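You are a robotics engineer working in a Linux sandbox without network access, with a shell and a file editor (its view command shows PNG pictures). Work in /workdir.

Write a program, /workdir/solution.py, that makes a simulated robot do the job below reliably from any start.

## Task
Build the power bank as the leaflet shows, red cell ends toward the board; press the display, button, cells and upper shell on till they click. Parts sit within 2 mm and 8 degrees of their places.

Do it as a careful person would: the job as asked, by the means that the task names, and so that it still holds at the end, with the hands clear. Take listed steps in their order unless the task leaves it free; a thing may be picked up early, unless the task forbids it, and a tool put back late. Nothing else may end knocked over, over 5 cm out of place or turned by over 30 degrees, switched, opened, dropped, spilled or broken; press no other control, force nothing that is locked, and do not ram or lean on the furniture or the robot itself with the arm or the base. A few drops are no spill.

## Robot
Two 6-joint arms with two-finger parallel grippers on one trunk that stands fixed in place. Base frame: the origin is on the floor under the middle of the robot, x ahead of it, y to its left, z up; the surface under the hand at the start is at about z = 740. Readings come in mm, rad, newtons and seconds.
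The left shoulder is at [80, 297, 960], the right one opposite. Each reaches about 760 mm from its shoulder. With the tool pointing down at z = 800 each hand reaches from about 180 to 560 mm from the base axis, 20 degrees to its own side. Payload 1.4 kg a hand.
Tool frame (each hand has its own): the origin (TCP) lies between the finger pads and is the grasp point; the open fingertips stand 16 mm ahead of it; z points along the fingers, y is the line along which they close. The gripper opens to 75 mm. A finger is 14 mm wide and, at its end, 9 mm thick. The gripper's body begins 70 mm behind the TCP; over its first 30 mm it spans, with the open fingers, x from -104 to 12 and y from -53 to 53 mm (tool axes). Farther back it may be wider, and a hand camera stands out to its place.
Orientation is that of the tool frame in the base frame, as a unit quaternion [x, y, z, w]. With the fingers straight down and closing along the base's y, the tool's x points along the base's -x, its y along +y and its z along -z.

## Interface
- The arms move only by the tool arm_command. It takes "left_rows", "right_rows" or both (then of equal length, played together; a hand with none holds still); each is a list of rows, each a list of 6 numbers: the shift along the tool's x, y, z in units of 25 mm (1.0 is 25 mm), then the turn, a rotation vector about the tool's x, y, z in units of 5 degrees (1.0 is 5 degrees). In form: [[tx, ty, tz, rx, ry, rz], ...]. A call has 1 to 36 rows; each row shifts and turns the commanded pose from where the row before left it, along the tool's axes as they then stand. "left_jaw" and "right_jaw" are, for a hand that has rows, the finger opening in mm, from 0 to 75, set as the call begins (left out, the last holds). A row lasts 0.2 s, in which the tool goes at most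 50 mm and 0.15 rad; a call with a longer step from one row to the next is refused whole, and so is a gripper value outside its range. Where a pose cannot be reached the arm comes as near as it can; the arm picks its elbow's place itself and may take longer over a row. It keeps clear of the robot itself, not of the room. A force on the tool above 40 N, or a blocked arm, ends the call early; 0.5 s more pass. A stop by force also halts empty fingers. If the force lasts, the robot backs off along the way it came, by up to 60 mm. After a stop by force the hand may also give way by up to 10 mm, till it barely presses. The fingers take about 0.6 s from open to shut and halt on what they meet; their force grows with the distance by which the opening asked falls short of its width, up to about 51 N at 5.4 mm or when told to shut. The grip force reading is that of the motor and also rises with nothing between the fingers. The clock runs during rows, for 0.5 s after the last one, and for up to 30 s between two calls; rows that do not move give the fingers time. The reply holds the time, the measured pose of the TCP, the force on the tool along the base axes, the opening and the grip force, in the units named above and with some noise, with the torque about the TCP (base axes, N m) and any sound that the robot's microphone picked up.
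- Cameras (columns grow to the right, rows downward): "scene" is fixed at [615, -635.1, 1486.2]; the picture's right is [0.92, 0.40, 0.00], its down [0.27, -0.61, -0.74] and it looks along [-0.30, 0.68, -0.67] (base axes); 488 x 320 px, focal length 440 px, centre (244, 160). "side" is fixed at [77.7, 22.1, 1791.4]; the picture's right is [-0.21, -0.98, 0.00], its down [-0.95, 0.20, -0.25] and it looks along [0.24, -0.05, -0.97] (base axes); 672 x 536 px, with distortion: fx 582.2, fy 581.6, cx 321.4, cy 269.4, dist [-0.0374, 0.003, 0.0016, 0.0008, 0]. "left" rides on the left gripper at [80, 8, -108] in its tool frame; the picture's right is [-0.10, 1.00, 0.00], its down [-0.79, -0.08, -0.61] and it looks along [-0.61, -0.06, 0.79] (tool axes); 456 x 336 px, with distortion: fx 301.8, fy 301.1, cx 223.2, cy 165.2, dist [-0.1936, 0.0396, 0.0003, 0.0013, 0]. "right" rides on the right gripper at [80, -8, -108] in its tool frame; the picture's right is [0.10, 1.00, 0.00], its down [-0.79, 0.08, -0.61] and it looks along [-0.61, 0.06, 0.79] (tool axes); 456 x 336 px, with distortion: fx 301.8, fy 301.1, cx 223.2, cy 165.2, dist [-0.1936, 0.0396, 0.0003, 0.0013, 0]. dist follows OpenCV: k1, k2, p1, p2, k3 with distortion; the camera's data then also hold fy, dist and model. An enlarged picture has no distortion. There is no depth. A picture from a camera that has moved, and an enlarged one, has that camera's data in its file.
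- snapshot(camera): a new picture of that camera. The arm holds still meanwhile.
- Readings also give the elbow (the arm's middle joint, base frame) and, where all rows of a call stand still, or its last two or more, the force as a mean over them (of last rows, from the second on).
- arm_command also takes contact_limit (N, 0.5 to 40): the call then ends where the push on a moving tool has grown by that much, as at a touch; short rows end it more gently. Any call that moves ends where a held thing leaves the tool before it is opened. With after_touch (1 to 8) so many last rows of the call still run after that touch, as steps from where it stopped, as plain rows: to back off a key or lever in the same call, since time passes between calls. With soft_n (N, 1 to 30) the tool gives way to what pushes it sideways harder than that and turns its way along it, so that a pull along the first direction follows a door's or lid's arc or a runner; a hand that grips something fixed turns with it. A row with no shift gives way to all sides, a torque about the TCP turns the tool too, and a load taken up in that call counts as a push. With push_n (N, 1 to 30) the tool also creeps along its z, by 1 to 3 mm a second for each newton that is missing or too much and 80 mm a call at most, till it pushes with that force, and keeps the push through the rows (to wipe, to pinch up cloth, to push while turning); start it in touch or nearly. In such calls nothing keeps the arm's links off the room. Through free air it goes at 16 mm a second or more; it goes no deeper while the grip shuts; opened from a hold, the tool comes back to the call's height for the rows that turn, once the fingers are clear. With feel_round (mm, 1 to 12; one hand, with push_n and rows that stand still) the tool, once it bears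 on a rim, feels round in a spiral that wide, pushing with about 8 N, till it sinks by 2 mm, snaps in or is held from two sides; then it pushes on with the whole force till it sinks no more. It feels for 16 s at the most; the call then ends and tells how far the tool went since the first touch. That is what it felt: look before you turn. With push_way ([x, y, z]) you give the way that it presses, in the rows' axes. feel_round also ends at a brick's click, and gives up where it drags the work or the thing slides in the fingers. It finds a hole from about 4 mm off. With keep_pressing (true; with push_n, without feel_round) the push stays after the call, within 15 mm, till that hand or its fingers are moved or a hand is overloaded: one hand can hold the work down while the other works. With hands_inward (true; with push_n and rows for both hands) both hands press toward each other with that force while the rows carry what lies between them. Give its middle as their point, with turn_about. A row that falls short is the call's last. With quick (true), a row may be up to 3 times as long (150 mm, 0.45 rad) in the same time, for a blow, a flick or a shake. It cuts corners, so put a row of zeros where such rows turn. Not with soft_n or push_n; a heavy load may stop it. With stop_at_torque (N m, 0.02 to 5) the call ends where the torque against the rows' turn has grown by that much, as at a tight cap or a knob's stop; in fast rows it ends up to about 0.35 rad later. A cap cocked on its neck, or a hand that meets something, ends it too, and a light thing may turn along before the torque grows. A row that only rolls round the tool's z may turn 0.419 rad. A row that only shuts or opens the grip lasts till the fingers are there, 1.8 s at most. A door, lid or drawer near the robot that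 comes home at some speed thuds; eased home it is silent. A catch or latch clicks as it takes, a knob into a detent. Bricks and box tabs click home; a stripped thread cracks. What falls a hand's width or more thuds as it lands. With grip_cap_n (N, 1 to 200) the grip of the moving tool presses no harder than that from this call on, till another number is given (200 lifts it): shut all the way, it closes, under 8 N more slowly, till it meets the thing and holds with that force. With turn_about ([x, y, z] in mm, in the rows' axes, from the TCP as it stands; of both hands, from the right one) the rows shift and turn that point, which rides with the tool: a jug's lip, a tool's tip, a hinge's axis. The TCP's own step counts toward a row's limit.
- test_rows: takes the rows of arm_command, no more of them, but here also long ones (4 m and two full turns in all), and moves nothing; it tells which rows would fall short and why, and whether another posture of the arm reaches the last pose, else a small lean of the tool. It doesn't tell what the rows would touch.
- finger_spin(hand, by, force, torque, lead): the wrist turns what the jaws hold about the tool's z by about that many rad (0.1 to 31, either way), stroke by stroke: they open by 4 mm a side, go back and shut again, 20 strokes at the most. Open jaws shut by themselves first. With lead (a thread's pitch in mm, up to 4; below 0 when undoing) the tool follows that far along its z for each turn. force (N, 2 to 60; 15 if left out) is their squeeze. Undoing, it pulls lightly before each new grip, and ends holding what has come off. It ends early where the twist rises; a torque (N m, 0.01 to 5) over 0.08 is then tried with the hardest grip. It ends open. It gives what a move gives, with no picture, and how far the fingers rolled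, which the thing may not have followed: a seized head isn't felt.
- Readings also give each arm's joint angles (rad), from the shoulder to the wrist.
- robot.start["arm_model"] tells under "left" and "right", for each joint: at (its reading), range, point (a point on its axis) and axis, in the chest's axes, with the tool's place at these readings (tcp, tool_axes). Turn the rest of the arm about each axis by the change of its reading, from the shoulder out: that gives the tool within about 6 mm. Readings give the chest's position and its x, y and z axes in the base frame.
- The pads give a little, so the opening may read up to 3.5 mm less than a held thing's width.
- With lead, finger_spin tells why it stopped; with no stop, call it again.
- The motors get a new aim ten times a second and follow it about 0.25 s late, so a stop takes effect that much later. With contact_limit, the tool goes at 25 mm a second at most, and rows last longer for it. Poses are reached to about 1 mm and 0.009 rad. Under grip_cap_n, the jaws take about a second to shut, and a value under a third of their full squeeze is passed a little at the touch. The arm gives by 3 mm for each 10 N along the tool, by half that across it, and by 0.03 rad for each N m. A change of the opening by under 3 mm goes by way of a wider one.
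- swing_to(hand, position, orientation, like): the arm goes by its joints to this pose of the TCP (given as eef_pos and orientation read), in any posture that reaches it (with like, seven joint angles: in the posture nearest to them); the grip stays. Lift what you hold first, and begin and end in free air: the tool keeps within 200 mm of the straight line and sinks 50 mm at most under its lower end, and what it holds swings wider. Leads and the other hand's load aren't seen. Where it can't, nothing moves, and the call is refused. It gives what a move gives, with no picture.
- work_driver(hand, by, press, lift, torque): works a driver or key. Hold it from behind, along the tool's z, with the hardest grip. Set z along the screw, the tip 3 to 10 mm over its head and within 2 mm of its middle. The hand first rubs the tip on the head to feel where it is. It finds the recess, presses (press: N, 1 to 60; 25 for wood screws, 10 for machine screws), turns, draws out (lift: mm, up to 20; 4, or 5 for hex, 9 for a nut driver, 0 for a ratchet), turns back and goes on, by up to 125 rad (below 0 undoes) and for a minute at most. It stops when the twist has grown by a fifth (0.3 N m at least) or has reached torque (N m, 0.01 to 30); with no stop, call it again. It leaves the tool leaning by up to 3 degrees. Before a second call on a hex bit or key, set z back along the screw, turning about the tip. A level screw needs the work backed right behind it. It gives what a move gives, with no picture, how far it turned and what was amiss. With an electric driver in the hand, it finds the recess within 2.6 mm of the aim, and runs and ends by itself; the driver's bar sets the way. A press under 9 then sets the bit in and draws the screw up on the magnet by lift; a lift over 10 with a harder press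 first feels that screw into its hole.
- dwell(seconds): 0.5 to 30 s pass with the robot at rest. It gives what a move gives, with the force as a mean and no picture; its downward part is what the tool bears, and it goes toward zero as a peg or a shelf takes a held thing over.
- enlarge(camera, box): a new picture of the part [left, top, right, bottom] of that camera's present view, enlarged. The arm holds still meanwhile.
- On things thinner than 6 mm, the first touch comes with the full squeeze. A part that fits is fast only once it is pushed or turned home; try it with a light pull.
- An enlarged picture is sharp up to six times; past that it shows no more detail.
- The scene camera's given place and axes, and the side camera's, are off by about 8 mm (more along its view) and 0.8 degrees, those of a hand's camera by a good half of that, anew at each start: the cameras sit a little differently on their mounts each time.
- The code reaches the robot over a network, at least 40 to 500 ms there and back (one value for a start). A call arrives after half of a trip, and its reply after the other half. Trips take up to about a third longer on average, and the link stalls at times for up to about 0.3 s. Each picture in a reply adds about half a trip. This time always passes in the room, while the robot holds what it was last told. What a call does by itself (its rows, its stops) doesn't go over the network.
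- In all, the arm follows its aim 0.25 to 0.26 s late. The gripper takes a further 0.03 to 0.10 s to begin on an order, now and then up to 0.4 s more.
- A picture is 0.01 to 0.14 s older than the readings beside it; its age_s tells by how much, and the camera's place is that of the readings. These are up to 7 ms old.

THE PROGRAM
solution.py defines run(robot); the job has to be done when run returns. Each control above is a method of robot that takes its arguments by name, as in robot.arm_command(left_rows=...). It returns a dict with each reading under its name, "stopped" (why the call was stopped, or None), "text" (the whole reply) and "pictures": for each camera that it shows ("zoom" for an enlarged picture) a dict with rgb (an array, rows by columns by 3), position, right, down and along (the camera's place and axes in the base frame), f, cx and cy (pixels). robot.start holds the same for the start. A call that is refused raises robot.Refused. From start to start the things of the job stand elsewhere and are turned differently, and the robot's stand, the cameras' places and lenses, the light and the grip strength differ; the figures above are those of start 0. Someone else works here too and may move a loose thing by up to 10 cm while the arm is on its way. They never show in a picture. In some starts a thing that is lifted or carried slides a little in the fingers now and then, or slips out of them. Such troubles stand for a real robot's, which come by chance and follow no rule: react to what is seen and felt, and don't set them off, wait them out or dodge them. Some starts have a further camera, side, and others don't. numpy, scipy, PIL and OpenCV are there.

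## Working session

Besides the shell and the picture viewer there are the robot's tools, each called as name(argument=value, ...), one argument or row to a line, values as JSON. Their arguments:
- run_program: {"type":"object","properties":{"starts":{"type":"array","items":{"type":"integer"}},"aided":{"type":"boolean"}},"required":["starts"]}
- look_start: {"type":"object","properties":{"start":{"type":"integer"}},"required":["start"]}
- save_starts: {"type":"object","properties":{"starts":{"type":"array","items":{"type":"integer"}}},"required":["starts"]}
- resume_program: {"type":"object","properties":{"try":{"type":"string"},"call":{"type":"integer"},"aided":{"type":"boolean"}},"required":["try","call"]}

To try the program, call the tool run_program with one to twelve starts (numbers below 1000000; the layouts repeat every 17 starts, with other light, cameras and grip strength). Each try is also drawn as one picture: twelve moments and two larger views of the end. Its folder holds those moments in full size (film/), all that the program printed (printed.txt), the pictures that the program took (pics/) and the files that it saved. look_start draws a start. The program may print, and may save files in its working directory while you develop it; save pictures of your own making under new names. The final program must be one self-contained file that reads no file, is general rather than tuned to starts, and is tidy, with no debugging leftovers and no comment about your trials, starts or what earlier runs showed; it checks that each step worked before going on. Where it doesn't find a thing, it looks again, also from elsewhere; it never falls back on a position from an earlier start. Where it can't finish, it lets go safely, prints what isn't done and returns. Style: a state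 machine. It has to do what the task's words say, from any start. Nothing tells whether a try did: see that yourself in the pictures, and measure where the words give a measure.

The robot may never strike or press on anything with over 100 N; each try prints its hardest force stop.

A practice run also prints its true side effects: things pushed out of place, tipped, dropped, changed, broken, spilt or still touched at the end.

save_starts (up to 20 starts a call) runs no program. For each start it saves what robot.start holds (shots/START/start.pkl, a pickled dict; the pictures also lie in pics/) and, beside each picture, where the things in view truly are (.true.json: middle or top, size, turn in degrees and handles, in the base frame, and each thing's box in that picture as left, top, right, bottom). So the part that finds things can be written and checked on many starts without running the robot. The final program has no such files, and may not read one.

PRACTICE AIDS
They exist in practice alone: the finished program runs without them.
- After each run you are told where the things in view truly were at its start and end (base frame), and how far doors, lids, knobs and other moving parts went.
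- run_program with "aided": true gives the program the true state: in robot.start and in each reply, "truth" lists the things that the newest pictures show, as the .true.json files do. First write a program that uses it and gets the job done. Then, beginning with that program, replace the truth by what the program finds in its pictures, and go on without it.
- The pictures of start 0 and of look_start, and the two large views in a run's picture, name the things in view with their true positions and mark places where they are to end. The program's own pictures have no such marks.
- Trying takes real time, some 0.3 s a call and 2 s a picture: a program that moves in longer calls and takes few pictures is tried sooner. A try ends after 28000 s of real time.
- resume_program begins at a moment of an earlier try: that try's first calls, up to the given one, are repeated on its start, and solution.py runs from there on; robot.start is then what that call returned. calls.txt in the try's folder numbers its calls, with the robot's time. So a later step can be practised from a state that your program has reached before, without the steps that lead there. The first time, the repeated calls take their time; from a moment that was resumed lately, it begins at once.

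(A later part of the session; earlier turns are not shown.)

```bash
cd /workdir; cat src/23_kinds.py src/60_world.py
```

```text
# ---------------------------------------------------------------------------
# The parts: how they can lie, how they are held and where they belong
# ---------------------------------------------------------------------------

FINGERTIP = np.array([0.0, 0.0, 16.0])
HEEL = np.array([-50.0, 0.0, -5.0])     # the corner of the fingers' broad part
FINGER_WIDTH, FINGER_THICKNESS = 14.0, 9.0
TIP_CORNERS = FINGERTIP + np.outer(both(FINGER_WIDTH / 2), X)
HALF_TURNS = (SAME, turn(Z, math.pi))


@dataclass(eq=False)
class Grasp:
    G: np.ndarray       # the tool in the part's frame
    width: float
    fits: bool          # whether the part can go into the shell in this grasp
    cost: float
    rough: bool = False     # whether the part may turn as the fingers shut on it


def tool_on(tips, closing, way):
    """The tool's pose with the fingertips at a point."""
    return pose(tips, np.c_[np.cross(closing, way), closing, way]) @ shift(*-FINGERTIP)


def holds(tips, closing, width, cost=0.0):
    """Grasps from above, in which a part can go into the shell. The leaning ones reach farther."""
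    return [Grasp(tool_on(tips, y, rot(-y * lean) @ -Z), width, True, cost + 10 * lean)
            for lean in (0, 14 * DEG, 26 * DEG) for y in (closing, -closing)]


def pinches(point, closing, width, past=3.0, cost=0.0):
    """Grasps from all round a closing axis, with the fingertips so many mm past a point of the part."""
    ways = [rot(closing * angle) @ (X if abs(closing[2]) > 0.5 else -Z) for angle in np.arange(24) * 15 * DEG]
    return [Grasp(tool_on(point + past * way, y, way), width, False, cost) for way in ways for y in (closing, -closing)]


def down_to(level, grasps):
    """Those of these grasps that come from above, with the fingertips' lower corners brought to a level."""
    return [replace(grasp, G=shift(z=level - apply(grasp.G, TIP_CORNERS)[:, 2].min()) @ grasp.G)
            for grasp in grasps if grasp.G[2, 2] < -0.6]


@dataclass(eq=False)
class Kind:
    name: str
    solids: list
    colour: int                 # the colour by which it is sought
    grasps: list
    faces: tuple = (-Z,)        # its directions that can point down while it rests, upright first
    turns: tuple = (SAME,)      # the turns that leave it alike
    spin: int = None            # the axis about which it is round
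    signs: int = None           # the colour of small signs on it that tell which way it lies
    marks: tuple = ()           # small places on its top or its foot: middle, radius and whether it is a hole
    number: int = 1
    entry: float = 0.0          # how far over its seat it begins to touch the shell
    release: float = 0.0        # how far over its seat it is let go, at the least
    play: float = 4.0           # how far each finger can draw back from it there
    click: float = 0.0          # how hard it may be pressed for its click, in N; 0 where it has none

    def __post_init__(self):
        self.shape = Shape(self.solids)

    def face_down(self, T):
        return min(self.faces, key=lambda face: T[2, :3] @ face)

    def resting(self, face, point, yaw):
        """Its pose on a face, with its middle over a point of the surface."""
        T = turn(Z, yaw) @ pose(rotation=rotation_onto(face, -Z) if face[2] < 0.9 else rot(math.pi * X))
        middle, foot = apply(T, self.shape.middle), apply(T, self.shape.points)[:, 2].min()
        return pose(np.asarray(point) - (middle[0], middle[1], foot)) @ T


LOWER = Kind("lower shell", LOWER_SOLIDS, WHITE,
             [grasp for x in (0, -50, 50) for grasp in pinches((x, 0, 6), Y, 48.7, cost=abs(x) / 25)], signs=RED)
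TORCH = Kind("torch", TORCH_SOLIDS, YELLOW,
             holds((0, 0, 11), X, 9) + holds((0, 0, 11.5), Y, 28, cost=0.3)
             + pinches((0, 0, 8.5), X, 9) + pinches((0, 0, 8.5), Y, 28) + pinches((0, 0, 8.5), Z, 17),
             faces=(-Z, Z, X, -X, Y, -Y), entry=13, release=1.5)
BAR = Kind("contact bar", BAR_SOLIDS, BLACK,
           holds((0, 0, 10), X, 5) + holds((0, 0, 11), Y, 41, cost=0.3)
           + pinches((0, 0, 8), X, 5) + pinches((0, 0, 10), Y, 41) + pinches((0, 0, 8), Z, 16),
           faces=(-Z, Z, X), turns=HALF_TURNS, entry=11, release=1.5)
BOARD = Kind("board", BOARD_SOLIDS, GREEN,
             down_to(3.2, holds((6, 0, 0), Y, 14)) + down_to(2.4, pinches((6.5, 0, 0), Y, 14))
             + down_to(1.0, pinches((1.9, -3, 0), X, 23.4, past=12, cost=3.0)) + pinches((0, 0, 0.7), Y, 40, cost=1.0),
             faces=(-Z, Z, X), marks=tuple(((x, y, 0), 2.6, x > 0) for x in both(8) for y in both(15)),
             entry=10, release=1, play=2.5)
DISPLAY = Kind("display", DISPLAY_SOLIDS, BLUE,
               holds((0, 0, 9.8), X, 11) + holds((0, 0, 8), Y, 22, cost=0.3)
               + pinches((0, 0, 7), X, 11) + pinches((0, 0, 7), Y, 22) + pinches((0, 0, 7), Z, 14),
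               faces=(-Z, Z, X, Y), turns=HALF_TURNS, entry=8, click=12)
BUTTON = Kind("button", BUTTON_SOLIDS, RED,
              holds((0, 0, 9), X, 8.9) + pinches((0, 0, 8.5), Y, 8.9),
              faces=(-Z, Z, X), turns=tuple(turn(Z, a) for a in np.arange(12) * 30 * DEG), spin=2,
              marks=(((0, 0, 15), 2.4, False), ((0, 0, 0), 2.4, True)), entry=6, click=12)
CELL = Kind("cell", CELL_SOLIDS, PURPLE,
            holds((0, 0, -2), Y, 18.4) + pinches((0, 0, 0), Y, 18.4, 4) + pinches((0, 0, 0), X, 65, cost=0.5),
            spin=0, number=4, entry=16, release=4, play=1.8, click=18)
UPPER = Kind("upper shell", UPPER_SOLIDS, GREY,
             holds((0, 0, 7), Y, 48.3) + [grasp for x in (0, -55, 55) for grasp in pinches((x, 0, 8), Y, 48.3, cost=abs(x) / 25)],
             marks=(((69.3, 13, 16), 5.8, True), ((-69.3, -13, 16), 5.8, False)), entry=17, click=28)
KINDS = (LOWER, UPPER, BOARD, TORCH, CELL, DISPLAY, BAR, BUTTON)

# The leaflet's steps: each part with its seat in the lower shell, whose x points to the board.
STEPS = ((TORCH, shift(-85.5, 0, 2.4)), (BAR, shift(-9.4, 0, 2.3)), (BOARD, shift(76.5, 0, 5)),
         (DISPLAY, shift(69.3, -7.1, 7)), (BUTTON, shift(69.3, 13, 9.5)),
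         *((CELL, shift(x, y, 11.7)) for x in (-45.1, 26.5) for y in (-11.1, 11.1)),
         (UPPER, shift(0, 0, 7.3)))


# ---------------------------------------------------------------------------
# The things on the bench
# ---------------------------------------------------------------------------

BENCH_TOP, MAT_THICKNESS = 740.0, 3.0
FINGER_SHAPES = [Shape([(UNKNOWN, points) for _, points in finger_solids(0) if points[:, 1].mean() * sign > 0])
                 for sign in (1, -1)]
GRIPPER_BODY = Shape([box(UNKNOWN, (-104, 15), both(60), (-100, -58))])


def hand_shapes(arm):
    hand = arm.pose()
    return [(GRIPPER_BODY, hand)] + [(shape, hand @ shift(y=sign * arm.width / 2))
                                     for shape, sign in zip(FINGER_SHAPES, (1, -1))]


@dataclass
class Ground:
    """What a thing rests on: how far that rises over the bench, and the doubt in its height and its slope."""
    rise: float = 0.0
    mm: float = 0.3
    slope: float = 0.004


class Thing:
    """A part. Its node is its pose on the bench, or in the frame of the arm or the shell that carries it."""

    def __init__(self, kind, belief):
        self.kind, self.belief = kind, belief
        self.node = belief.add(SAME, np.zeros(6))
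        self.carrier = None
        self.known = self.confirmed = False

    def pose(self):
        return self.node.value if self.carrier is None else self.carrier.pose() @ self.node.value

    def middle(self):
        return apply(self.pose(), self.kind.shape.middle)

    def points(self):
        return apply(self.pose(), self.kind.shape.points)

    def hand_to(self, carrier):
        self.belief.assign(self.node, self.pose if carrier is None else lambda: inv(carrier.pose()) @ self.pose())
        self.carrier = carrier

    def grip(self, arm, grasp):
        """Takes in that the fingers have shut on it, and so drawn it square between them."""
        if grasp.rough:
            return self.swing_into(arm)
        self.hand_to(arm)
        across = np.abs(grasp.G[:3, 1])
        self.belief.loosen(self.node, np.r_[0.4 + 3 * across, 0.15 - 0.13 * across])

        def off_centre():
            D = self.node.value @ grasp.G
            return np.array([apply(D, FINGERTIP)[1], D[1, 0], D[1, 2]])

        self.belief.observe(off_centre, np.diag(np.array([0.15, 0.008, 0.015]) ** -2))

    def swing_into(self, arm):
        """Takes in that the fingers have turned it on the bench till it was as narrow as their opening."""
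        tips, closing = apply(arm.pose(), FINGERTIP), arm.pose()[:3, 1]

        def across(angle):
            return (apply(about(tips, Z, angle), self.points()) - tips) @ closing

        angle = min(np.arange(-90, 91) * DEG, key=lambda angle: abs(np.ptp(across(angle)) - arm.width) + 4 * abs(angle))
        moved = pose(-closing * (across(angle).min() + across(angle).max()) / 2) @ about(tips, Z, angle)
        self.belief.assign(self.node, lambda: moved @ self.node.value)
        self.hand_to(arm)
        self.loosen(4, 0.15, 1)

    def slack(self, mm, angle, off_plane=0.1):
        """The covariance of its sliding and turning so far between the pads or on the bench, and a share of it off them."""
        normal = self.node.value[1 if isinstance(self.carrier, Arm) else 2, :3]
        along = np.outer(normal, normal)
        plane, visible = np.eye(3) - along, np.diag([float(axis != self.kind.spin) for axis in range(3)])
        motion = block_diag(mm * (plane + off_plane * along), angle * visible @ (along + off_plane * plane))
        motion[:3] += np.cross(self.kind.shape.middle, motion[3:].T).T
        return motion @ motion.T

    def loosen(self, *amounts):
        self.belief.loosen(self.node, self.slack(*amounts))

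    def put(self, T, carrier=None, sigma=(20, 20, 20, 0.25, 0.25, 0.25)):
        """Forgets where it was and takes it to be about here."""
        self.carrier, self.known, self.node.value = carrier, True, T
        self.belief.loosen(self.node, sigma, keep=0)

    def rest(self, ground):
        """Takes in that it rests on some ground, but not in what is plainly seen to be otherwise."""
        face, points = self.kind.face_down(self.pose()), self.kind.shape.points
        foot = self.kind.shape.middle + face * ((points - self.kind.shape.middle) @ face).max()
        level = np.array([axis for axis in np.eye(3) if abs(axis @ face) < 0.5])
        sigma = np.array([ground.slope, ground.slope, ground.mm])
        if self.kind.spin is not None and not face[self.kind.spin]:
            sigma[:2][level[:, self.kind.spin] == 0] = 0.004

        def error():
            return np.r_[level @ self.pose()[2, :3], apply(self.pose(), foot)[2] - BENCH_TOP - ground.rise]

        odd = error() ** 2 > 9 * (self.belief.spread(error).diagonal() + sigma ** 2)
        self.belief.observe(error, np.diag(1 / (sigma ** 2 + odd * error() ** 2)))


class World:
    def __init__(self, robot):
        self.belief = Belief()
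        self.arms = [Arm(robot, self.belief, side) for side in ("left", "right")]
        self.things = [Thing(kind, self.belief) for kind in KINDS for _ in range(kind.number)]
        self.shell = self.things[0]
        self.seated = {}    # the things that sit in their seats, by the number of their step

    def riders(self, carrier):
        return [thing for thing in self.things if thing.known and thing.carrier is carrier]

    def loose(self, kind):
        return [thing for thing in self.things if thing.kind is kind and thing not in self.seated.values()]

    def whole_shape(self, thing):
        """A thing's shape, with all that sits in it."""
        added = [(colour, apply(rider.node.value, points)) for rider in self.seated.values() if rider.carrier is thing
                 for colour, points in rider.kind.solids]
        return Shape(thing.kind.solids + added) if added else thing.kind.shape

    def scene(self, arm, without=None):
        """What may hide a thing from an arm's camera, or show behind it."""
        gone = [without, *(self.seated.values() if without is self.shell or not self.shell.known else ())]
        return hand_shapes(arm) + [(thing.kind.shape, thing.pose()) for thing in self.things
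                                   if thing.known and thing not in gone]

    def take_in(self, arm, thing, picture, fit):
        back = inv(fit.T) @ picture.eye
        self.belief.observe(lambda: twist(back @ inv(arm.eye()) @ thing.pose()), fit.information, fit.pull)
        picture.eye = arm.eye()

    def find_fingers(self, arm, picture):
        """Learns from the fingers how the camera sits on the hand."""
        shape, picture.eye = Shape(finger_solids(arm.width)), arm.mount.value
        spread = self.belief.spread(lambda: inv(arm.mount.value))
        reach = picture.f / 130 * (1 + 2.5 * math.sqrt(spread[1, 1]))
        fit = fit_shape(picture, shape, slide_shape(picture, shape, SAME, (), reach), SAME, spread)
        if fit.support > 0.5:
            back = inv(fit.T) @ picture.eye
            self.belief.observe(lambda: twist(back @ inv(arm.mount.value)), fit.information, fit.pull)
        picture.eye = arm.eye()
        return fit.support > 0.5

    def doubt(self, arm, thing):
        """The covariance of a thing's pose as an arm's camera sees it."""
        return self.belief.spread(lambda: inv(arm.eye()) @ thing.pose())

    def measure(self, arm, thing, picture, slack, veils=()):
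        """Seeks a thing in a picture where it should be, then up to `slack` mm from there; tells whether it is found."""
        picture.eye = arm.eye()
        shape, T, others = self.whole_shape(thing), thing.pose(), [*self.scene(arm, thing), *veils]
        spread = self.doubt(arm, thing)

        def seek(mm):
            loose = spread + thing.slack(mm, min(mm / shape.reach, 0.2))
            reach = 2.5 * picture.scale(thing.middle()) * math.sqrt(loose.diagonal()[:3].max())
            return fit_shape(picture, shape, slide_shape(picture, shape, T, others, reach), T, loose, others)

        fit = seek(0.7)
        if fit.support < 0.85:
            fit = max((fit.support + 0.08, 0, fit), *((wide.support, 1, wide) for wide in [seek(slack / 2)]))[2]
        if fit.support < 0.5 or fit.count < (7 if fit.support > 0.8 else 15):
            return False
        stray = twist(inv(T) @ fit.T)
        if stray @ np.linalg.solve(np.eye(6) + fit.information @ spread, fit.information @ stray) > 20:
            moved = np.linalg.norm(apply(fit.T, shape.middle) - apply(T, shape.middle))
            thing.loosen(0.3 + moved, 0.005 + np.linalg.norm(stray[3:]))
        self.take_in(arm, thing, picture, fit)
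        return True

    def see(self, arm, thing, slack=6.0, points=None):
        """Measures a thing in a new picture of it, or of these points."""
        margin = 3 + slack + 2 * math.sqrt(self.doubt(arm, thing).diagonal()[:3].max())
        return self.measure(arm, thing, arm.picture(thing.points() if points is None else points, margin), slack)

    def seat_error(self, arm, thing, seat):
        """How far from its seat a part shows, in mm across the line of sight; endless where it does not show there."""
        shape = thing.kind.shape
        veil = Shape([box(UNKNOWN, *zip(shape.low - 2, shape.high + 2))])
        thing.put(seat, self.shell, np.zeros(6))
        picture = arm.picture(thing.points(), 26)
        if thing.kind is not UPPER and not self.measure(arm, self.shell, picture, 6, [(veil, thing.pose())]):
            return math.inf
        T, others, scale = thing.pose(), self.scene(arm, thing), picture.scale(thing.middle())
        fits = [fit_shape(picture, shape, start, T, thing.slack(mm, 0.03 * mm, 1), others)
                for start, mm in ((T, 1.2), (slide_shape(picture, shape, T, others, 7 * scale), 4))]
        fit = fits[fits[1].support > fits[0].support + 0.1]
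        thing.loosen(3, 0.1, 1)
        if fit.support < 0.45:
            return math.inf
        self.take_in(arm, thing, picture, fit)
        moved = picture.project(apply(fit.T, shape.points)) - picture.project(apply(T, shape.points))
        return float(np.linalg.norm(moved, axis=1).max() / scale)
```

```bash
cd /workdir; cat src/65_search.py; cat dev/hooks.py dev/far.py dev/build.py
```

```text
# ---------------------------------------------------------------------------
# Finding things
# ---------------------------------------------------------------------------

WIDEST_PART = 60.0


class Window:
    """A square grid of samples about a point of a picture, to compare a shape's colours with."""

    def __init__(self, picture, kind, shape, point, others, margin, grain):
        self.picture, self.shape = picture, shape
        self.step = max(grain * picture.scale(point), 1.0)
        self.half, self.margin = (math.ceil(mm * picture.scale(point) / self.step) for mm in (1.2 * shape.reach, margin))
        offsets = self.step * np.arange(-self.half - self.margin, self.half + self.margin + 1)
        self.pixels = picture.project(point) + np.stack(np.meshgrid(offsets, offsets), -1)
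        behind = picture.render(others, self.pixels.reshape(-1, 2))[1].reshape(self.pixels.shape[:2])
        self.visible = picture.holds(self.pixels) & (behind != UNKNOWN)
        other = np.maximum(picture.suits(behind, self.pixels), picture.suits(BACKGROUND, self.pixels)) + 0.01
        self.gains, self.weights = {}, np.ones(len(COLOURS))
        for colour in set(shape.colour) - {UNKNOWN}:
            own = picture.suits(colour, self.pixels)
            self.gains[colour] = np.float32(self.visible * (own - other) / (own + other))
        # The floor, a wall or a sheet may have the part's colour, but they are too wide to be the part.
        main, radius = self.gains[shape.colour[0]], 0.65 * WIDEST_PART * picture.scale(point) / self.step
        core = cv2.distanceTransform(np.uint8(main > 0), cv2.DIST_L2, 3) > radius
        main[cv2.distanceTransform(np.uint8(~core), cv2.DIST_L2, 3) < radius] = -0.5
        if kind.signs is not None:
            self.weights[kind.signs] = 6
        if HOLE in self.gains:
            self.gains[HOLE] = -main
        # Metal mirrors what is about it, so those colours tell nothing against it.
        self.mirrored = other > picture.suits(METAL, self.pixels) + 0.02
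        if METAL in self.gains:
            self.gains[METAL][self.mirrored] = 0

    def colours(self, T, pixels):
        return self.picture.render([(self.shape, T)], pixels.reshape(-1, 2))[1].reshape(pixels.shape[:2])

    def best_shift(self, T):
        """The shape's score where it fits best, and its pose moved there across the bench."""
        drawn = self.colours(T, self.pixels[self.margin:-self.margin, self.margin:-self.margin])
        scores = sum(self.weights[colour] * cv2.matchTemplate(gain, np.float32(drawn == colour), cv2.TM_CCORR)
                     for colour, gain in self.gains.items())
        moved = (np.unravel_index(scores.argmax(), scores.shape)[::-1] - np.full(2, self.margin)) * self.step
        middle = apply(T, self.shape.middle)
        there = self.picture.onto_plane(self.picture.project(middle) + moved, middle[2])[0]
        return float(scores.max()), pose(there - middle) @ T

    def likeness(self, T):
        """How well the colours in and about the shape suit it, up to 1, and the share of it that is in view."""
        drawn = self.colours(T, self.pixels)
        inside = drawn != BACKGROUND
        rim = cv2.dilate(np.uint8(inside), np.ones((2 * self.margin + 1,) * 2)) > cv2.dilate(np.uint8(inside), np.ones((3, 3)))
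        own = sum(self.weights[colour] * gain[drawn == colour].sum() for colour, gain in self.gains.items())
        spill = (self.gains[self.shape.colour[0]][rim] > 0).sum()
        counted = self.weights[drawn[inside & self.visible & (drawn != UNKNOWN) & ~(self.mirrored & (drawn == METAL))]].sum()
        return (own - spill) / (counted + spill + 1), (inside & self.visible).sum() / (inside.sum() + 1)


def mark_evidence(picture, T, others, middle, radius, hole):
    """From -1 to 1: whether a round hole, or a plain place, shows where it should; 0 where that is out of sight."""
    angles = np.arange(24) * 15 * DEG
    rings = np.array([0.2, 0.45, 0.7, 1.25, 1.5])[:, None, None] * np.c_[np.cos(angles), np.sin(angles), 0 * angles]
    points = apply(T, middle + radius * rings).reshape(-1, 3)
    pixels = picture.project(points)
    facing = unit(picture.eye[:3, 3] - apply(T, middle)) @ T[:3, 2] * (1 if middle[2] > 0 else -1)
    hidden = picture.render(others, pixels)[0] < apply(inv(picture.eye), points)[:, 2] - 3
    if facing * radius * picture.scale(points[0]) < 2 or facing < 0.25 or hidden.any() or not picture.holds(pixels).all():
        return 0.0
    tone = cv2.remap(picture.tone[..., 0], np.float32(pixels[None]), None, cv2.INTER_LINEAR).reshape(5, -1)
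    off = np.abs(tone - np.median(tone[3:]))
    inside, rim = off[:3].mean(), off[3:].mean()
    return float(np.clip((inside - 1.5 * rim - 0.04 if hole else 0.1 - inside - rim) / 0.05, -1, 1))


def likeness(picture, kind, shape, T, others):
    alike, in_view = Window(picture, kind, shape, apply(T, shape.middle), others, 4, shape.reach / 70).likeness(T)
    return alike + 0.1 * sum(mark_evidence(picture, T, others, *mark) for mark in kind.marks), in_view


@dataclass
class Match:
    fit: Fit
    likeness: float
    in_view: float

    def sure(self):
        return (self.likeness > min(0.45, 0.8 - self.fit.support / 2) and self.fit.support > 0.6
                and self.fit.count >= 15 and self.in_view > 0.7)

    def rank(self):
        return self.likeness + self.fit.support / 2 + 0.03 * self.fit.T[2, 2]


def recognise(picture, kind, shape, point, others, tumbled=False):
    """Tries a shape in all the ways in which it can rest near a point, or has tumbled there; gives the best match."""
    window = Window(picture, kind, shape, point + 8 * Z, others, shape.reach, shape.reach / 22)
    guesses = []
    for face in kind.faces:
        yaws = np.arange(1 if kind.spin is not None and face[kind.spin] and not tumbled else 24) * 15 * DEG
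        tilts = [about(shape.middle, axis, angle * DEG) for number, axis in enumerate(np.eye(3)) for angle in (-28, 28)
                 if tumbled and not axis @ face and number != kind.spin]
        for tilt in [SAME, *tilts]:
            tries = [window.best_shift(kind.resting(face, point, yaw) @ tilt) for yaw in yaws]
            guesses += [(score, T) for k, (score, T) in enumerate(tries)
                        if score >= max(tries[k - 1][0], tries[(k + 1) % len(tries)][0])]
    guesses.sort(key=lambda guess: -guess[0])
    matches = []
    for score, T in guesses[:10 if tumbled else 6]:
        if score < 0.7 * guesses[0][0]:
            break
        near = Window(picture, kind, shape, apply(T, shape.middle), others, shape.reach / 6, shape.reach / 35)
        for axis in (Z, X, Y, Z, X, Y) if tumbled else (Z,):
            turned = (about(apply(T, shape.middle), axis, angle * DEG) @ T for angle in (0, -3, 3, -6, 6, -9, 9))
            T = max(map(near.best_shift, turned), key=lambda guess: guess[0])[1]
        tilt = 0.05 if shape.reach > 50 else 0.12
        fit = fit_shape(picture, shape, T, T, np.diag(np.square([5, 5, 5, tilt, tilt, tilt])), others)
        matches.append(Match(fit, *likeness(picture, kind, shape, fit.T, others)))
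    return max(matches, default=Match(Fit(SAME), -1, 0), key=Match.rank)


def patches(picture, kind, scene, shell=None):
    """Points under the patches of a kind's colour that lie amid bench or mat, or on a shell; the largest first."""
    own, ground, covered = picture.suits(kind.colour), picture.suits(BACKGROUND), picture.covered(scene, 5)
    mask, upon = (own > 0.1) & (own > ground), np.zeros_like(covered)
    if shell is not None:
        upon = picture.covered([shell], 5) & ~picture.covered([entry for entry in scene if entry[0] is not shell[0]], 3)
        thick = np.ones((math.ceil(2.5 * picture.scale(shell[1][:3, 3])),) * 2)
        upon &= cv2.morphologyEx(np.uint8(mask & (own > picture.suits(WHITE))), cv2.MORPH_OPEN, thick) > 0
    mask = cv2.morphologyEx(np.uint8(mask & ~covered | upon), cv2.MORPH_CLOSE, np.ones((3, 3)))
    _, labels, sizes, centres = cv2.connectedComponentsWithStats(mask)
    reach, found = kind.shape.reach, []
    ring = (reach + 8) * np.array([(math.cos(a), math.sin(a), 0) for a in np.arange(24) * 15 * DEG])
    for (_, _, width, height, area), centre, raised in zip(sizes[1:], centres[1:], np.bincount(labels.ravel(), upon.ravel())[1:]):
        point = picture.onto_plane(centre, BENCH_TOP + 8 + 7 * raised / area)[0]
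        scale = picture.scale(point)
        if area < max(5, (0.15 * reach * scale) ** 2) or max(width, height) > (3 * reach * kind.number + 10) * scale:
            continue
        around = picture.project(point + ring)
        u, v = np.int32(around[picture.holds(around)].T)
        if (ground[v, u] > 0.03).sum() > 0.35 * (~covered[v, u]).sum() or raised:
            found.append((-area, len(found), point - 8 * Z))
    return [point for _, _, point in sorted(found)]


def ground_under(picture, shape, T, others):
    """What a thing rests on, judged by the colours about its foot."""
    foot = apply(T, shape.corners) * (1, 1, 0)
    foot = cv2.convexHull(np.float32(foot[:, :2]))[:, 0]
    rim = np.linspace(foot, np.roll(foot, 1, 0), 8).reshape(-1, 2)
    away = rim - rim.mean(0)
    rim += 4 * away / np.linalg.norm(away, axis=1, keepdims=True)
    pixels = picture.project(np.c_[rim, np.full(len(rim), BENCH_TOP)])
    owner = picture.render([(shape, T), *others], pixels)[2]
    free = picture.holds(pixels) & ((owner < 0) | (owner > len(FINGER_SHAPES) + 1))
    bench, mat = (picture.suits(colour, pixels[free]) for colour in (BENCH, MAT))
    bench, mat = (((a > b) & (a > 0.005)).sum() / (free.sum() + 0.1) for a, b in ((bench, mat), (mat, bench)))
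    if bench + mat < 0.6:
        return Ground(5, 6, 0.25)
    return Ground() if mat < 0.03 and bench > 0.8 else Ground(MAT_THICKNESS * mat / (bench + mat), 1.3, 0.05)


class Finder:
    def __init__(self, world):
        self.world = world
        self.misses = []    # kinds and places at which a thing was looked for closely, in vain
        self.leads = []     # kinds and places that are worth a closer look, each with its promise

    def adopt(self, arm, thing, picture, match):
        ground = ground_under(picture, self.world.whole_shape(thing), match.fit.T, self.world.scene(arm, thing))
        thing.put(match.fit.T)
        thing.confirmed = False
        self.world.take_in(arm, thing, picture, match.fit)
        thing.rest(ground)

    def match(self, arm, thing, picture, point):
        """The best match near a point. A thing that has been lost may have fallen, and lie in any way."""
        shape, others = self.world.whole_shape(thing), self.world.scene(arm, thing)
        match = recognise(picture, thing.kind, shape, point, others)
        if self.was_lost(thing.kind) and match.likeness > 0.1 and match.rank() < 1.25:
            tumbled = recognise(picture, thing.kind, shape, point, others, True)
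            match = tumbled if tumbled.rank() > match.rank() + 0.08 else match
        return match

    def was_lost(self, kind):
        return any(lost is kind for lost, _ in self.misses)

    def examine(self, arm, thing, point):
        """Looks closely at a point, and takes a thing to lie there if it surely shows."""
        shape = self.world.whole_shape(thing)
        for _ in range(2):
            picture = arm.picture([point + 8 * Z], 1.2 * shape.reach + 12)
            match = self.match(arm, thing, picture, point)
            middle = apply(match.fit.T, shape.middle)
            if match.likeness < 0.3 or picture.holds(picture.project(apply(match.fit.T, shape.points))).all():
                break
            point = np.r_[middle[:2], point[2]]
        misses = sum(kind is thing.kind and np.linalg.norm(middle - place) < 12 for kind, place in self.misses)
        if match.sure() and misses < 4:
            self.adopt(arm, thing, picture, match)
        elif match.likeness > 0.35 and match.fit.support > 0.4 and not misses:
            self.leads.append((match.rank(), thing.kind, middle))

    def best_leads(self, kinds):
        """Takes the few most promising places for these kinds off the list."""
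        places = []
        for _, kind, place in sorted(self.leads, key=lambda lead: -lead[0]):
            if kind in kinds and all(np.linalg.norm(place - other) > 50 for other in places):
                places.append(place)
        self.leads = [lead for lead in self.leads if lead[1] not in kinds]
        return places[:3]

    def in_view(self, arm, thing, picture):
        corners = apply(thing.pose(), thing.kind.shape.corners)
        hidden = picture.render(hand_shapes(arm), picture.project(corners))[2] >= 0
        return (np.abs(arm.pixels(corners) - 0.5) < 0.48).all() and not hidden.any()

    def spot(self, arm, picture):
        """Goes through a wide picture: measures the loose things known to be in it, and seeks the missing ones."""
        for kind in KINDS:
            for thing in self.world.loose(kind):
                picture.eye = arm.eye()
                if thing.known and thing.carrier is None and self.in_view(arm, thing, picture):
                    thing.known = self.world.see(arm, thing)
        for kind in KINDS:
            tried, shell = [], self.world.shell
            upon = (LOWER.shape, shell.pose()) if shell.known and self.was_lost(kind) else None
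            while missing := [thing for thing in self.world.loose(kind) if not thing.known]:
                picture.eye = arm.eye()
                points = [point for point in patches(picture, kind, self.world.scene(arm), upon)
                          if all(np.linalg.norm(point - old) > 0.6 * kind.shape.reach for old in tried)]
                if not points or len(tried) >= 5 + kind.number:
                    break
                tried.append(points[0])
                self.examine(arm, missing[0], points[0])

    def confirm(self, arm, thing):
        """Looks at a thing from near by; tells whether it lies as was thought, and else learns how it does."""
        shape, point = self.world.whole_shape(thing), np.r_[thing.middle()[:2], max(thing.points()[:, 2].min(), BENCH_TOP)]
        picture = arm.picture(thing.points(), 14)
        seen = self.world.measure(arm, thing, picture, 10)
        match = self.match(arm, thing, picture, point)
        before = likeness(picture, thing.kind, shape, thing.pose(), self.world.scene(arm, thing))[0]
        if match.sure() and (not seen or match.likeness > before + 0.06 and match.in_view > 0.95):
            self.adopt(arm, thing, picture, match)
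            return False
        if not seen:
            self.lose(arm, thing)
        agrees = np.abs(apply(match.fit.T, shape.corners) - apply(thing.pose(), shape.corners)).max() < 15
        thing.confirmed |= bool(seen and agrees and match.sure() and match.in_view > 0.9)
        return seen

    def lose(self, arm, thing):
        """Notes that a thing is not where it was, and looks round for it."""
        self.misses.append((thing.kind, thing.middle()))
        self.leads.append((1.0, thing.kind, np.r_[thing.middle()[:2], BENCH_TOP]))
        thing.hand_to(None)
        thing.known = False
        self.spot(arm, arm.picture())


# ---- development hooks ----
import pickle, time, os, traceback
NAMES={'white lower shell':LOWER,'black contact bar':BAR,'yellow torch module':TORCH,'green charger board':BOARD,'blue charge display':DISPLAY,'red button cap':BUTTON,'purple cell':CELL,'grey upper shell':UPPER}
DEV=dict(calls=0,n=0,truth=[],log=[],replies=[],t0=time.time());NOTES=open('notes.txt','w')
def note(*a):
    def f(x):
        if isinstance(x,np.ndarray) and x.shape==(6,): return '[%.1f %.1f %.1f | %.1f %.1f %.1f]'%(*x[:3],*x[3:]/DEG)
        if isinstance(x,np.ndarray): return str(np.round(x,1).tolist())
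        return '%.2f'%x if isinstance(x,float) else str(x)
    NOTES.write('%d %s\n'%(DEV['calls'],' '.join(map(f,a))));NOTES.flush()
class Proxy:
    def __init__(s,robot): s.robot=robot;s.start=robot.start;s.Refused=robot.Refused;DEV['truth']=robot.start.get('truth',[])
    def __getattr__(s,name):
        def call(**k):
            if DEV['calls']>DEV.get('cap',1100): raise RuntimeError('call cap')
            try: r=getattr(s.robot,name)(**k)
            except s.Refused as e:
                DEV['calls']+=1;DEV['replies'].append(('refused',k,str(e)));note('REFUSED',name,str(e)[:200]);raise
            DEV['calls']+=1
            DEV['replies'].append((name,k,dict(r,pictures={c:{a:b for a,b in p.items() if a!='rgb'} for c,p in r.get('pictures',{}).items()})))
            if r.get('truth'):DEV['truth']=r['truth']
            extra=[l for l in r['text'].split('\n') if l and not l.startswith(('left_','right_','time_s','chest','left joints','right joints','truth','head pan','stops so far'))]
            if extra and name!='enlarge' and 'every row is in' not in r['text'] or any('heard' in l for l in extra):note('REPLY',r.get('stopped'),[l[:150] for l in extra])
            return r
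        return call
def overlay(pic,items,others=(),text=''):
    im=np.clip(pic.rgb,0,255).astype('u1')
    for shape,T in items:
        o=find_outline(pic,shape,T,others)
        if not len(o.points): continue
        off,cl=find_edges(pic,o,3)
        for p,a,c in zip(o.pixels,off,cl):
            cv2.circle(im,tuple(int(round(v*16)) for v in p),12,(0,255,0) if abs(a)<1.3 and c>.15 else (255,0,255),-1,cv2.LINE_AA,4)
    cv2.putText(im,text,(4,14),0,0.5,(255,255,0),1)
    return im
def save_overlay(picture,shape,T,others,name,text):
    DEV['n']+=1;cv2.imwrite('m%03d_%d_%s.jpg'%(DEV['calls'],DEV['n'],name[:3]),overlay(picture,[(shape,T)],others,'%d %s %s'%(DEV['calls'],name,text))[...,::-1])
def record(world,arm,thing,picture,fit,ok,what):
    DEV['log'].append(dict(call=DEV['calls'],what=what,kind=thing.kind.name,ok=ok,support=fit.support,side=arm.side,balance=arm.balance,f=picture.f,centre=picture.centre,eye=picture.eye,T=fit.T,width=arm.width,hand=arm.pose(),me=world.things.index(thing),
        seated=[world.things.index(t) for t in world.seated.values()],
        things=[(t.kind.name,t.pose(),'arm' if isinstance(t.carrier,Arm) else 'shell' if t.carrier else None) if t.known else None for t in world.things]))
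_fit=fit_shape
def fit_shape(picture,shape,T,prior,spread,others=(),*a,**k):
    f=_fit(picture,shape,T,prior,spread,others,*a,**k);DEV['fit']=(f,shape,others,prior);DEV['fits']=DEV.get('fits',[])[-3:]+[f];return f
_take=World.take_in
def take_in(self,arm,thing,picture,fit):
    f,shape,others,prior=DEV['fit']
    save_overlay(picture,shape,fit.T,others,thing.kind.name,'%.2f %d'%(fit.support,fit.count));record(self,arm,thing,picture,fit,True,'take')
    note('  see',thing.kind.name,fit.support,fit.count,twist(inv(prior)@fit.T))
    _take(self,arm,thing,picture,fit)
World.take_in=take_in
_measure=World.measure
def measure(self,arm,thing,picture,*a,**k):
    ok=_measure(self,arm,thing,picture,*a,**k)
    if not ok:
        f,shape,others,prior=DEV['fit'];f=max(DEV['fits'][-2:],key=lambda f:f.support)
        save_overlay(picture,shape,f.T,others,thing.kind.name,'FAIL %.2f %d'%(f.support,f.count));record(self,arm,thing,picture,f,False,'measure')
        note('UNSEEN',thing.kind.name,f.support,f.count,twist(inv(prior)@f.T))
    return ok
World.measure=measure
_rec=recognise
def recognise(picture,kind,shape,point,others,tumbled=False):
    m=_rec(picture,kind,shape,point,others,tumbled)
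    note('  rec',kind.name+'*'*tumbled,m.sure(),float(m.likeness),m.fit.support,m.fit.count,float(m.in_view),apply(m.fit.T,shape.middle),kind.face_down(m.fit.T))
    if not m.sure() and m.likeness>-1: save_overlay(picture,shape,m.fit.T,others,kind.name,'NO %.2f %.2f'%(m.likeness,m.fit.support))
    return m
_choose=Job.choose
def choose(self):
    if not DEV.get('listed') and self.room.drawn and not self.missing():
        DEV['listed']=True
        for t in self.world.things: note('THING',t.kind.name,*((t.middle(),heading(t.pose()[:3,0])/DEG,t.kind.face_down(t.pose())) if t.known else ['MISSING']))
        if DEV.get('survey_only'): return None
    return _choose(self)
Job.choose=choose
def run(robot):
    job=Job(Proxy(robot));DEV['job']=job
    try: job.run()
    except Exception: note(traceback.format_exc());print('CRASH',traceback.format_exc()[-300:])
    finally:
        for a in job.world.arms: note(a.side,'offsets',(a.offsets.value*1000).round().tolist(),'sag',a.sag.value*1000)
        note('real time',time.time()-DEV['t0']);pickle.dump(DEV['log'],open('log.pkl','wb'));pickle.dump((robot.start,DEV['replies']),open('replies.pkl','wb'))
# ---- fetch only the far parts ----
_choose2=Job.choose
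def choose2(self):
    if self.missing() or not self.room.drawn or self.holding() or self.unconfirmed() and self.tries[0,'study']<2: return _choose2(self)
    def R(t): return min(np.linalg.norm(t.middle()[:2]-(60,s*300)) for s in (1,-1))
    far=[t for t in self.world.riders(None) if R(t)>DEV.get('R',680) and t.kind not in (LOWER,UPPER) and self.tries[0,id(t)]<5]
    if not far: return self.finish
    thing=min(far,key=R);self.tries[0,id(thing)]+=1
    steps=STEPS[[k for k,_ in STEPS].index(thing.kind):]
    self.move=self.planner.plan([thing],steps);self.move.direct=False
    g=self.move.grasp
    note("MOVE", self.move.thing.kind.name, self.move.arm.side, "r" if g.rough else self.move.thing.kind.grasps.index(g), self.move.direct, self.move.cost)
    note('  plan',thing.middle(),'w %.0f c %.1f'%(g.width,g.cost),(joints_for(self.grip_pose(),self.move.arm.sign)*100).round().tolist())
    if self.move.cost>HOPELESS: self.tries[0,id(thing)]=9;return self.choose
    thing=self.move.thing
    alike = inv(thing.pose()) @ self.move.origin
    self.world.belief.assign(thing.node, lambda: thing.node.value @ alike)
    return self.approach
Job.choose=choose2
_aside=Job.set_aside
def aside(self):
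    keep=globals()['STEPS'];globals()['STEPS']=keep[[k for k,_ in keep].index(self.move.thing.kind):]
    try: return _aside(self)
    finally: globals()['STEPS']=keep
Job.set_aside=aside
"""build.py [extra files]: src + dev models + extras -> solution.py"""
import glob,sys,json,os
def source(extras=()):
    out=''
    for f in sorted(glob.glob('/workdir/src/*.py')):
        if f.endswith('23_kinds.py') and not os.path.exists('/workdir/src/22_models.py'):
            out+=open('/workdir/dev/params.py').read()+'\nfor _k,_v in %r.items(): P[_k].update({a:b for a,b in _v.items() if a in P[_k]})\n'%json.load(open('/workdir/dev/P.json'))+open('/workdir/dev/kinds_dev.py').read()
        out+=open(f).read()
    if extras is None: return ''.join(l for l in out.splitlines(True) if not l.strip().startswith('note('))
    for f in extras: out+='\n'+open(f).read()
    return out
if __name__=='__main__':
    s=source(sys.argv[1:] or None).rstrip('\n')+'\n';compile(s,'solution.py','exec');open('/workdir/solution.py','w').write(s)
```

```bash
cd /workdir; python3 dev/s.py '027_start123' | cut -c1-220; grep -n "MOVE" runs/027_start123/notes.txt | tail -20
```

```text
== 027_start123 Not done, as the cell is out of reach. Still to be fitted: cell, upper shell.
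111 torc R0~ 6: a2 g(-1,3,1) aside 
144 torc L6 3: a3 g(1,2,2) a1 D0(-1.6,0.7) I=0.40 
175 cont R5~ 7: a2 g(0,-1,-1) aside 
205 cont L6 2: ?con 
212 cont L6 2: a2 g(1,-0,1) a3 D1(-0.6,1.4) I=0.67 
241 boar R1 2: a3 g(1,2,1) a5 D0(-2.5,1.9) I=0.67 
278 disp R100~ 14: 
281 disp R88~ 22: a2 g(-1,-1,1) ?dis ?dis ?dis aside 
308 disp R100~ 10: a1 g(-2,-3,-2) ?dis ?dis aside 
336 disp R0 2: ?dis 
339 disp L105~ 10: 
344 disp R105~ 10: a2 g(-2,-2,2) aside 
371 disp R0 2: a2 g(1,-0,0) a4 D-0(-1.9,1.2) ! P-1 I=0.48 
404 butt R1 2: a3 g(1,2,-0) a2 D1(-0.2,0.7) ! P-2 I=0.76 
435 cell L1 2: a2 g(-1,-0,-0) a3 D-0(0.3,2.7) I=1.84 a4 ! F-1 I=1.19 
479 cell L0 3: a2 g(1,1,2) a2 D-0(0.0,0.6) ! I=0.69 
505 cell R61~ 8: a2 g(1,-0,2) aside 
536 cell L0 2: a2 g(-1,-1,0) a3 D-1(-0.8,1.0) I=1.48 a1 ! F-0 I=2.58 
574 cell Lr~ 56: a5 
587 cell Lr~ 64: ?cel 
605 cell Lr~ 74: a3 g(-1,2,1) 
623 cell Lr~ 73: 
626 cell L0 inf:
154:205 MOVE contact bar left 6 True 2.30
160:212 MOVE contact bar left 6 True 2.30
189:241 MOVE board right 1 True 2.00
227:278 MOVE display right 100 False 14.10
231:281 MOVE display right 88 False 21.98
248:308 MOVE display right 100 False 9.58
262:336 MOVE display right 0 True 2.00
266:339 MOVE display left 105 False 9.64
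270:344 MOVE display right 105 False 9.68
286:371 MOVE display right 0 True 2.00
320:404 MOVE button right 1 True 2.00
348:435 MOVE cell left 1 True 2.03
385:479 MOVE cell left 0 True 2.61
410:505 MOVE cell right 61 False 8.17
426:536 MOVE cell left 0 True 2.00
460:574 MOVE cell left r False 55.93
473:587 MOVE cell left r False 64.23
483:605 MOVE cell left r False 74.44
494:623 MOVE cell left r False 73.23
498:626 MOVE cell left 0 True inf
```

```bash
cd /workdir; cat dev/t30.py; cat dev/map2.py; cat dev/t9.py; cat dev/snap.py; cat dev/p4.py
```

```text
"""t30.py RUNS: which further arm faults explain the true places"""
exec(open('/workdir/dev/lib.py').read())
from map2 import truths
import re
KN={k.name:k for k in KINDS}
def data(d,side):
    L=int(re.search(r'start(\d+)',d)[1])%17;sg=1 if side=='left' else -1
    st,R=pickle.load(open(d+'/replies.pkl','rb'));log=pickle.load(open(d+'/log.pkl','rb'))
    tr=[np.array(t['centre'],float) for t in truths(L) if t['name'] in NAMES]
    def joints(call):
        a=next(r[side+'_joint angles'] for n,_,r in R[:call][::-1] if isinstance(r,dict) and side+'_joint angles' in r)
        return np.array([-sg*a[0],a[1],a[3],a[4],sg*(math.pi/2-a[5]),-sg*a[6]])
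    grips=[int(l.split()[0]) for l in open(d+'/notes.txt') if 'at grip' in l];D=[];gone=set();last=None
    for e in log:
        me=e['things'][e['me']]
        if last is not None and any(last['call']<g<=e['call'] for g in grips): gone|={last['me'],0}
        last=e
        if me and me[2]: gone.add(e['me'])
        if e['me'] in gone or e['side']!=side or not e['ok'] or e['support']<.7: continue
        m=apply(e['T'],KN[e['kind']].shape.middle);c=min(tr,key=lambda c:np.linalg.norm(c-m))
        if np.linalg.norm(c-m)<40: D.append((joints(e['call']),apply(inv(e['eye']),m),c,e['call'],m))
    return D
def fk(j,sg,x):
    az,sh,el,wr,ti,ro=j;fore,pitch=sh+el-FOREARM_BEND,sh+el+wr;l1,l2,l3=UPPER_ARM+x[0],FOREARM+x[1],WRIST_LINK+x[2]
    out=SHOULDER_OUT+l1*math.sin(sh)+l2*math.sin(fore)+l3*math.sin(pitch);up=l1*math.cos(sh)+l2*math.cos(fore)+l3*math.cos(pitch)
    ax=rot((0,0,az))@rot((0,pitch,0))@rot((ti,0,0))@rot((0,0,ro));c=np.array([out*math.cos(az),out*math.sin(az),up])
    return pose(SHOULDER*(1,sg,1)+x[3:6],rot((x[6],x[7],0)))@pose(c-ax@WRIST_IN_TOOL,ax)
def bend(p,j):
    A=Arm.__new__(Arm);A.offsets=Node(p[:6],0);A.sag=Node(p[6:10],0);return A.bend(j)
def fit(D,sg,extra):
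    def err(p): return np.array([apply(fk(j*(1+p[25:31])+bend(p,j)-p[25:31]*(0,.7,1.4,.9,0,0),sg,p[16:24])@camera_mount(sg)@untwist(p[10:16]),l*(1+p[24]))-c for j,l,c,_,_ in D])
    sig=np.r_[.025,.025,.025,.04,.04,.045,.02,.02,.02,.03,3.5,3.5,5,.005,.005,.005,np.full(15,1e-7)]
    for k,v in extra.items(): sig[k[0]:k[1]]=v
    r=least_squares(lambda u:np.r_[err(u*sig).ravel()/2,u],np.zeros(31),loss='soft_l1');return r.x*sig,r.cost,err(r.x*sig)
if __name__=='__main__':
  for pat in sys.argv[2:]:
   for d in sorted(glob.glob('/workdir/runs/'+pat)):
    side=sys.argv[1];D=data(d,side);sg=1 if side=='left' else -1;print(d[-12:],len(D),'belief err',np.mean([x[4]-x[2] for x in D],0))
    for name,ex in dict(none={},links={(16,19):10},base={(19,22):15},tilt={(22,24):.03},scale={(24,25):.05},gain={(25,31):.05}).items():
        p,c,e=fit(D,sg,ex);print('  %-6s cost %.0f'%(name,c),e.std(0).round(1),(p[:10]*1e3).round().astype(int),p[10:13].round(),*[p[a:b].round(3).tolist() for a,b in ex])
import glob,json
def truths(n):
    out={}
    for f in glob.glob('/workdir/shots/%d/pics/*.true.json'%n):
        for t in json.load(open(f))['things']:
            if 'centre' in t: out[(t['name'],tuple(t['centre']))]=t
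    return list(out.values())
exec(open('dev/t8.py').read().split('for d in sorted')[0])
start,R=pickle.load(open('runs/%s/replies.pkl'%sys.argv[1],'rb'))
for c in range(int(sys.argv[2]),int(sys.argv[3])+1):
    n,k,r=R[c-1]
    if n=='arm_command':
        side='left' if 'left_rows' in k else 'right'
        rows=np.array(k[side+'_rows']);q,T=fk(r,side);print(c,len(rows),(rows[:,:3].sum(0)*25).round(1),k.get(side+'_jaw'),r['time_s'],(q*1000).round().astype(int),T[:3,3].round(1),r[side+'_force'],r[side+'_width'])
"""snap.py RUN [upto]: replays a run and pickles the state (room, things, arms) to /workdir/snaps/RUN_upto.pkl; load(name) rebuilds a Job in the present source."""
import sys,pickle,os,types
sys.path.insert(0,'/workdir/dev')
import numpy as np
def save(run,upto=None):
    from replay import replay
    G=replay('/workdir/runs/'+run,upto);job=G['DEV']['job'];w=job.world
    S=dict(run=run,room={k:getattr(job.room,k) for k in('bench','ground','inside')},nodes=[n.value for n in w.belief.nodes],cov=w.belief.cov,
           things=[(t.known,None if t.carrier is None else 'shell' if t.carrier is w.shell else t.carrier.side) for t in w.things],
           seated={k:w.things.index(t) for k,t in w.seated.items()},arms=[dict(joints=a.joints,command=a.command,trim=a.trim,balance=a.balance,width=a.width) for a in w.arms],
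           start=job.robot.start)
    os.makedirs('/workdir/snaps',exist_ok=True);pickle.dump(S,open('/workdir/snaps/%s_%s.pkl'%(run,upto or 'end'),'wb'))
def load(name,G):
    S=pickle.load(open('/workdir/snaps/%s.pkl'%name,'rb'))
    job=G['Job'](types.SimpleNamespace(start=S['start'],Refused=Exception));w=job.world
    for k,v in S['room'].items(): setattr(job.room,k,v)
    job.room.drawn=True
    for n,v in zip(w.belief.nodes,S['nodes']): n.value=v
    w.belief.cov=S['cov']
    for t,(known,c) in zip(w.things,S['things']): t.known=known;t.carrier={None:None,'shell':w.shell,'left':w.arms[0],'right':w.arms[1]}[c]
    for k,i in S['seated'].items(): w.seated[k]=w.things[i]
    for a,d in zip(w.arms,S['arms']): a.__dict__.update(d)
    return job
if __name__=='__main__': save(sys.argv[1],int(sys.argv[2]) if len(sys.argv)>2 else None)
exec(open('/workdir/dev/p2.py').read().split("if __name__")[0])
job=snap.load(sys.argv[1],globals());pl=job.planner;kind={k.name:k for k in KINDS}[sys.argv[2]]
t=job.world.loose(kind)[0];steps=STEPS[[k for k,_ in STEPS].index(kind):]
print(t.middle(),heading(t.pose()[:3,0])/DEG)
c=pl.grasp_costs(pl.clearance(t),kind,kind.grasps,t.pose()[None])[0]
for k in np.argsort(c.min(0))[:10]:
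    g=kind.grasps[k];print(k,c[:,k],g.fits,g.width,g.G[:3,1],g.G[:3,2])
print(show(job,pl.plan([t],steps)))
```

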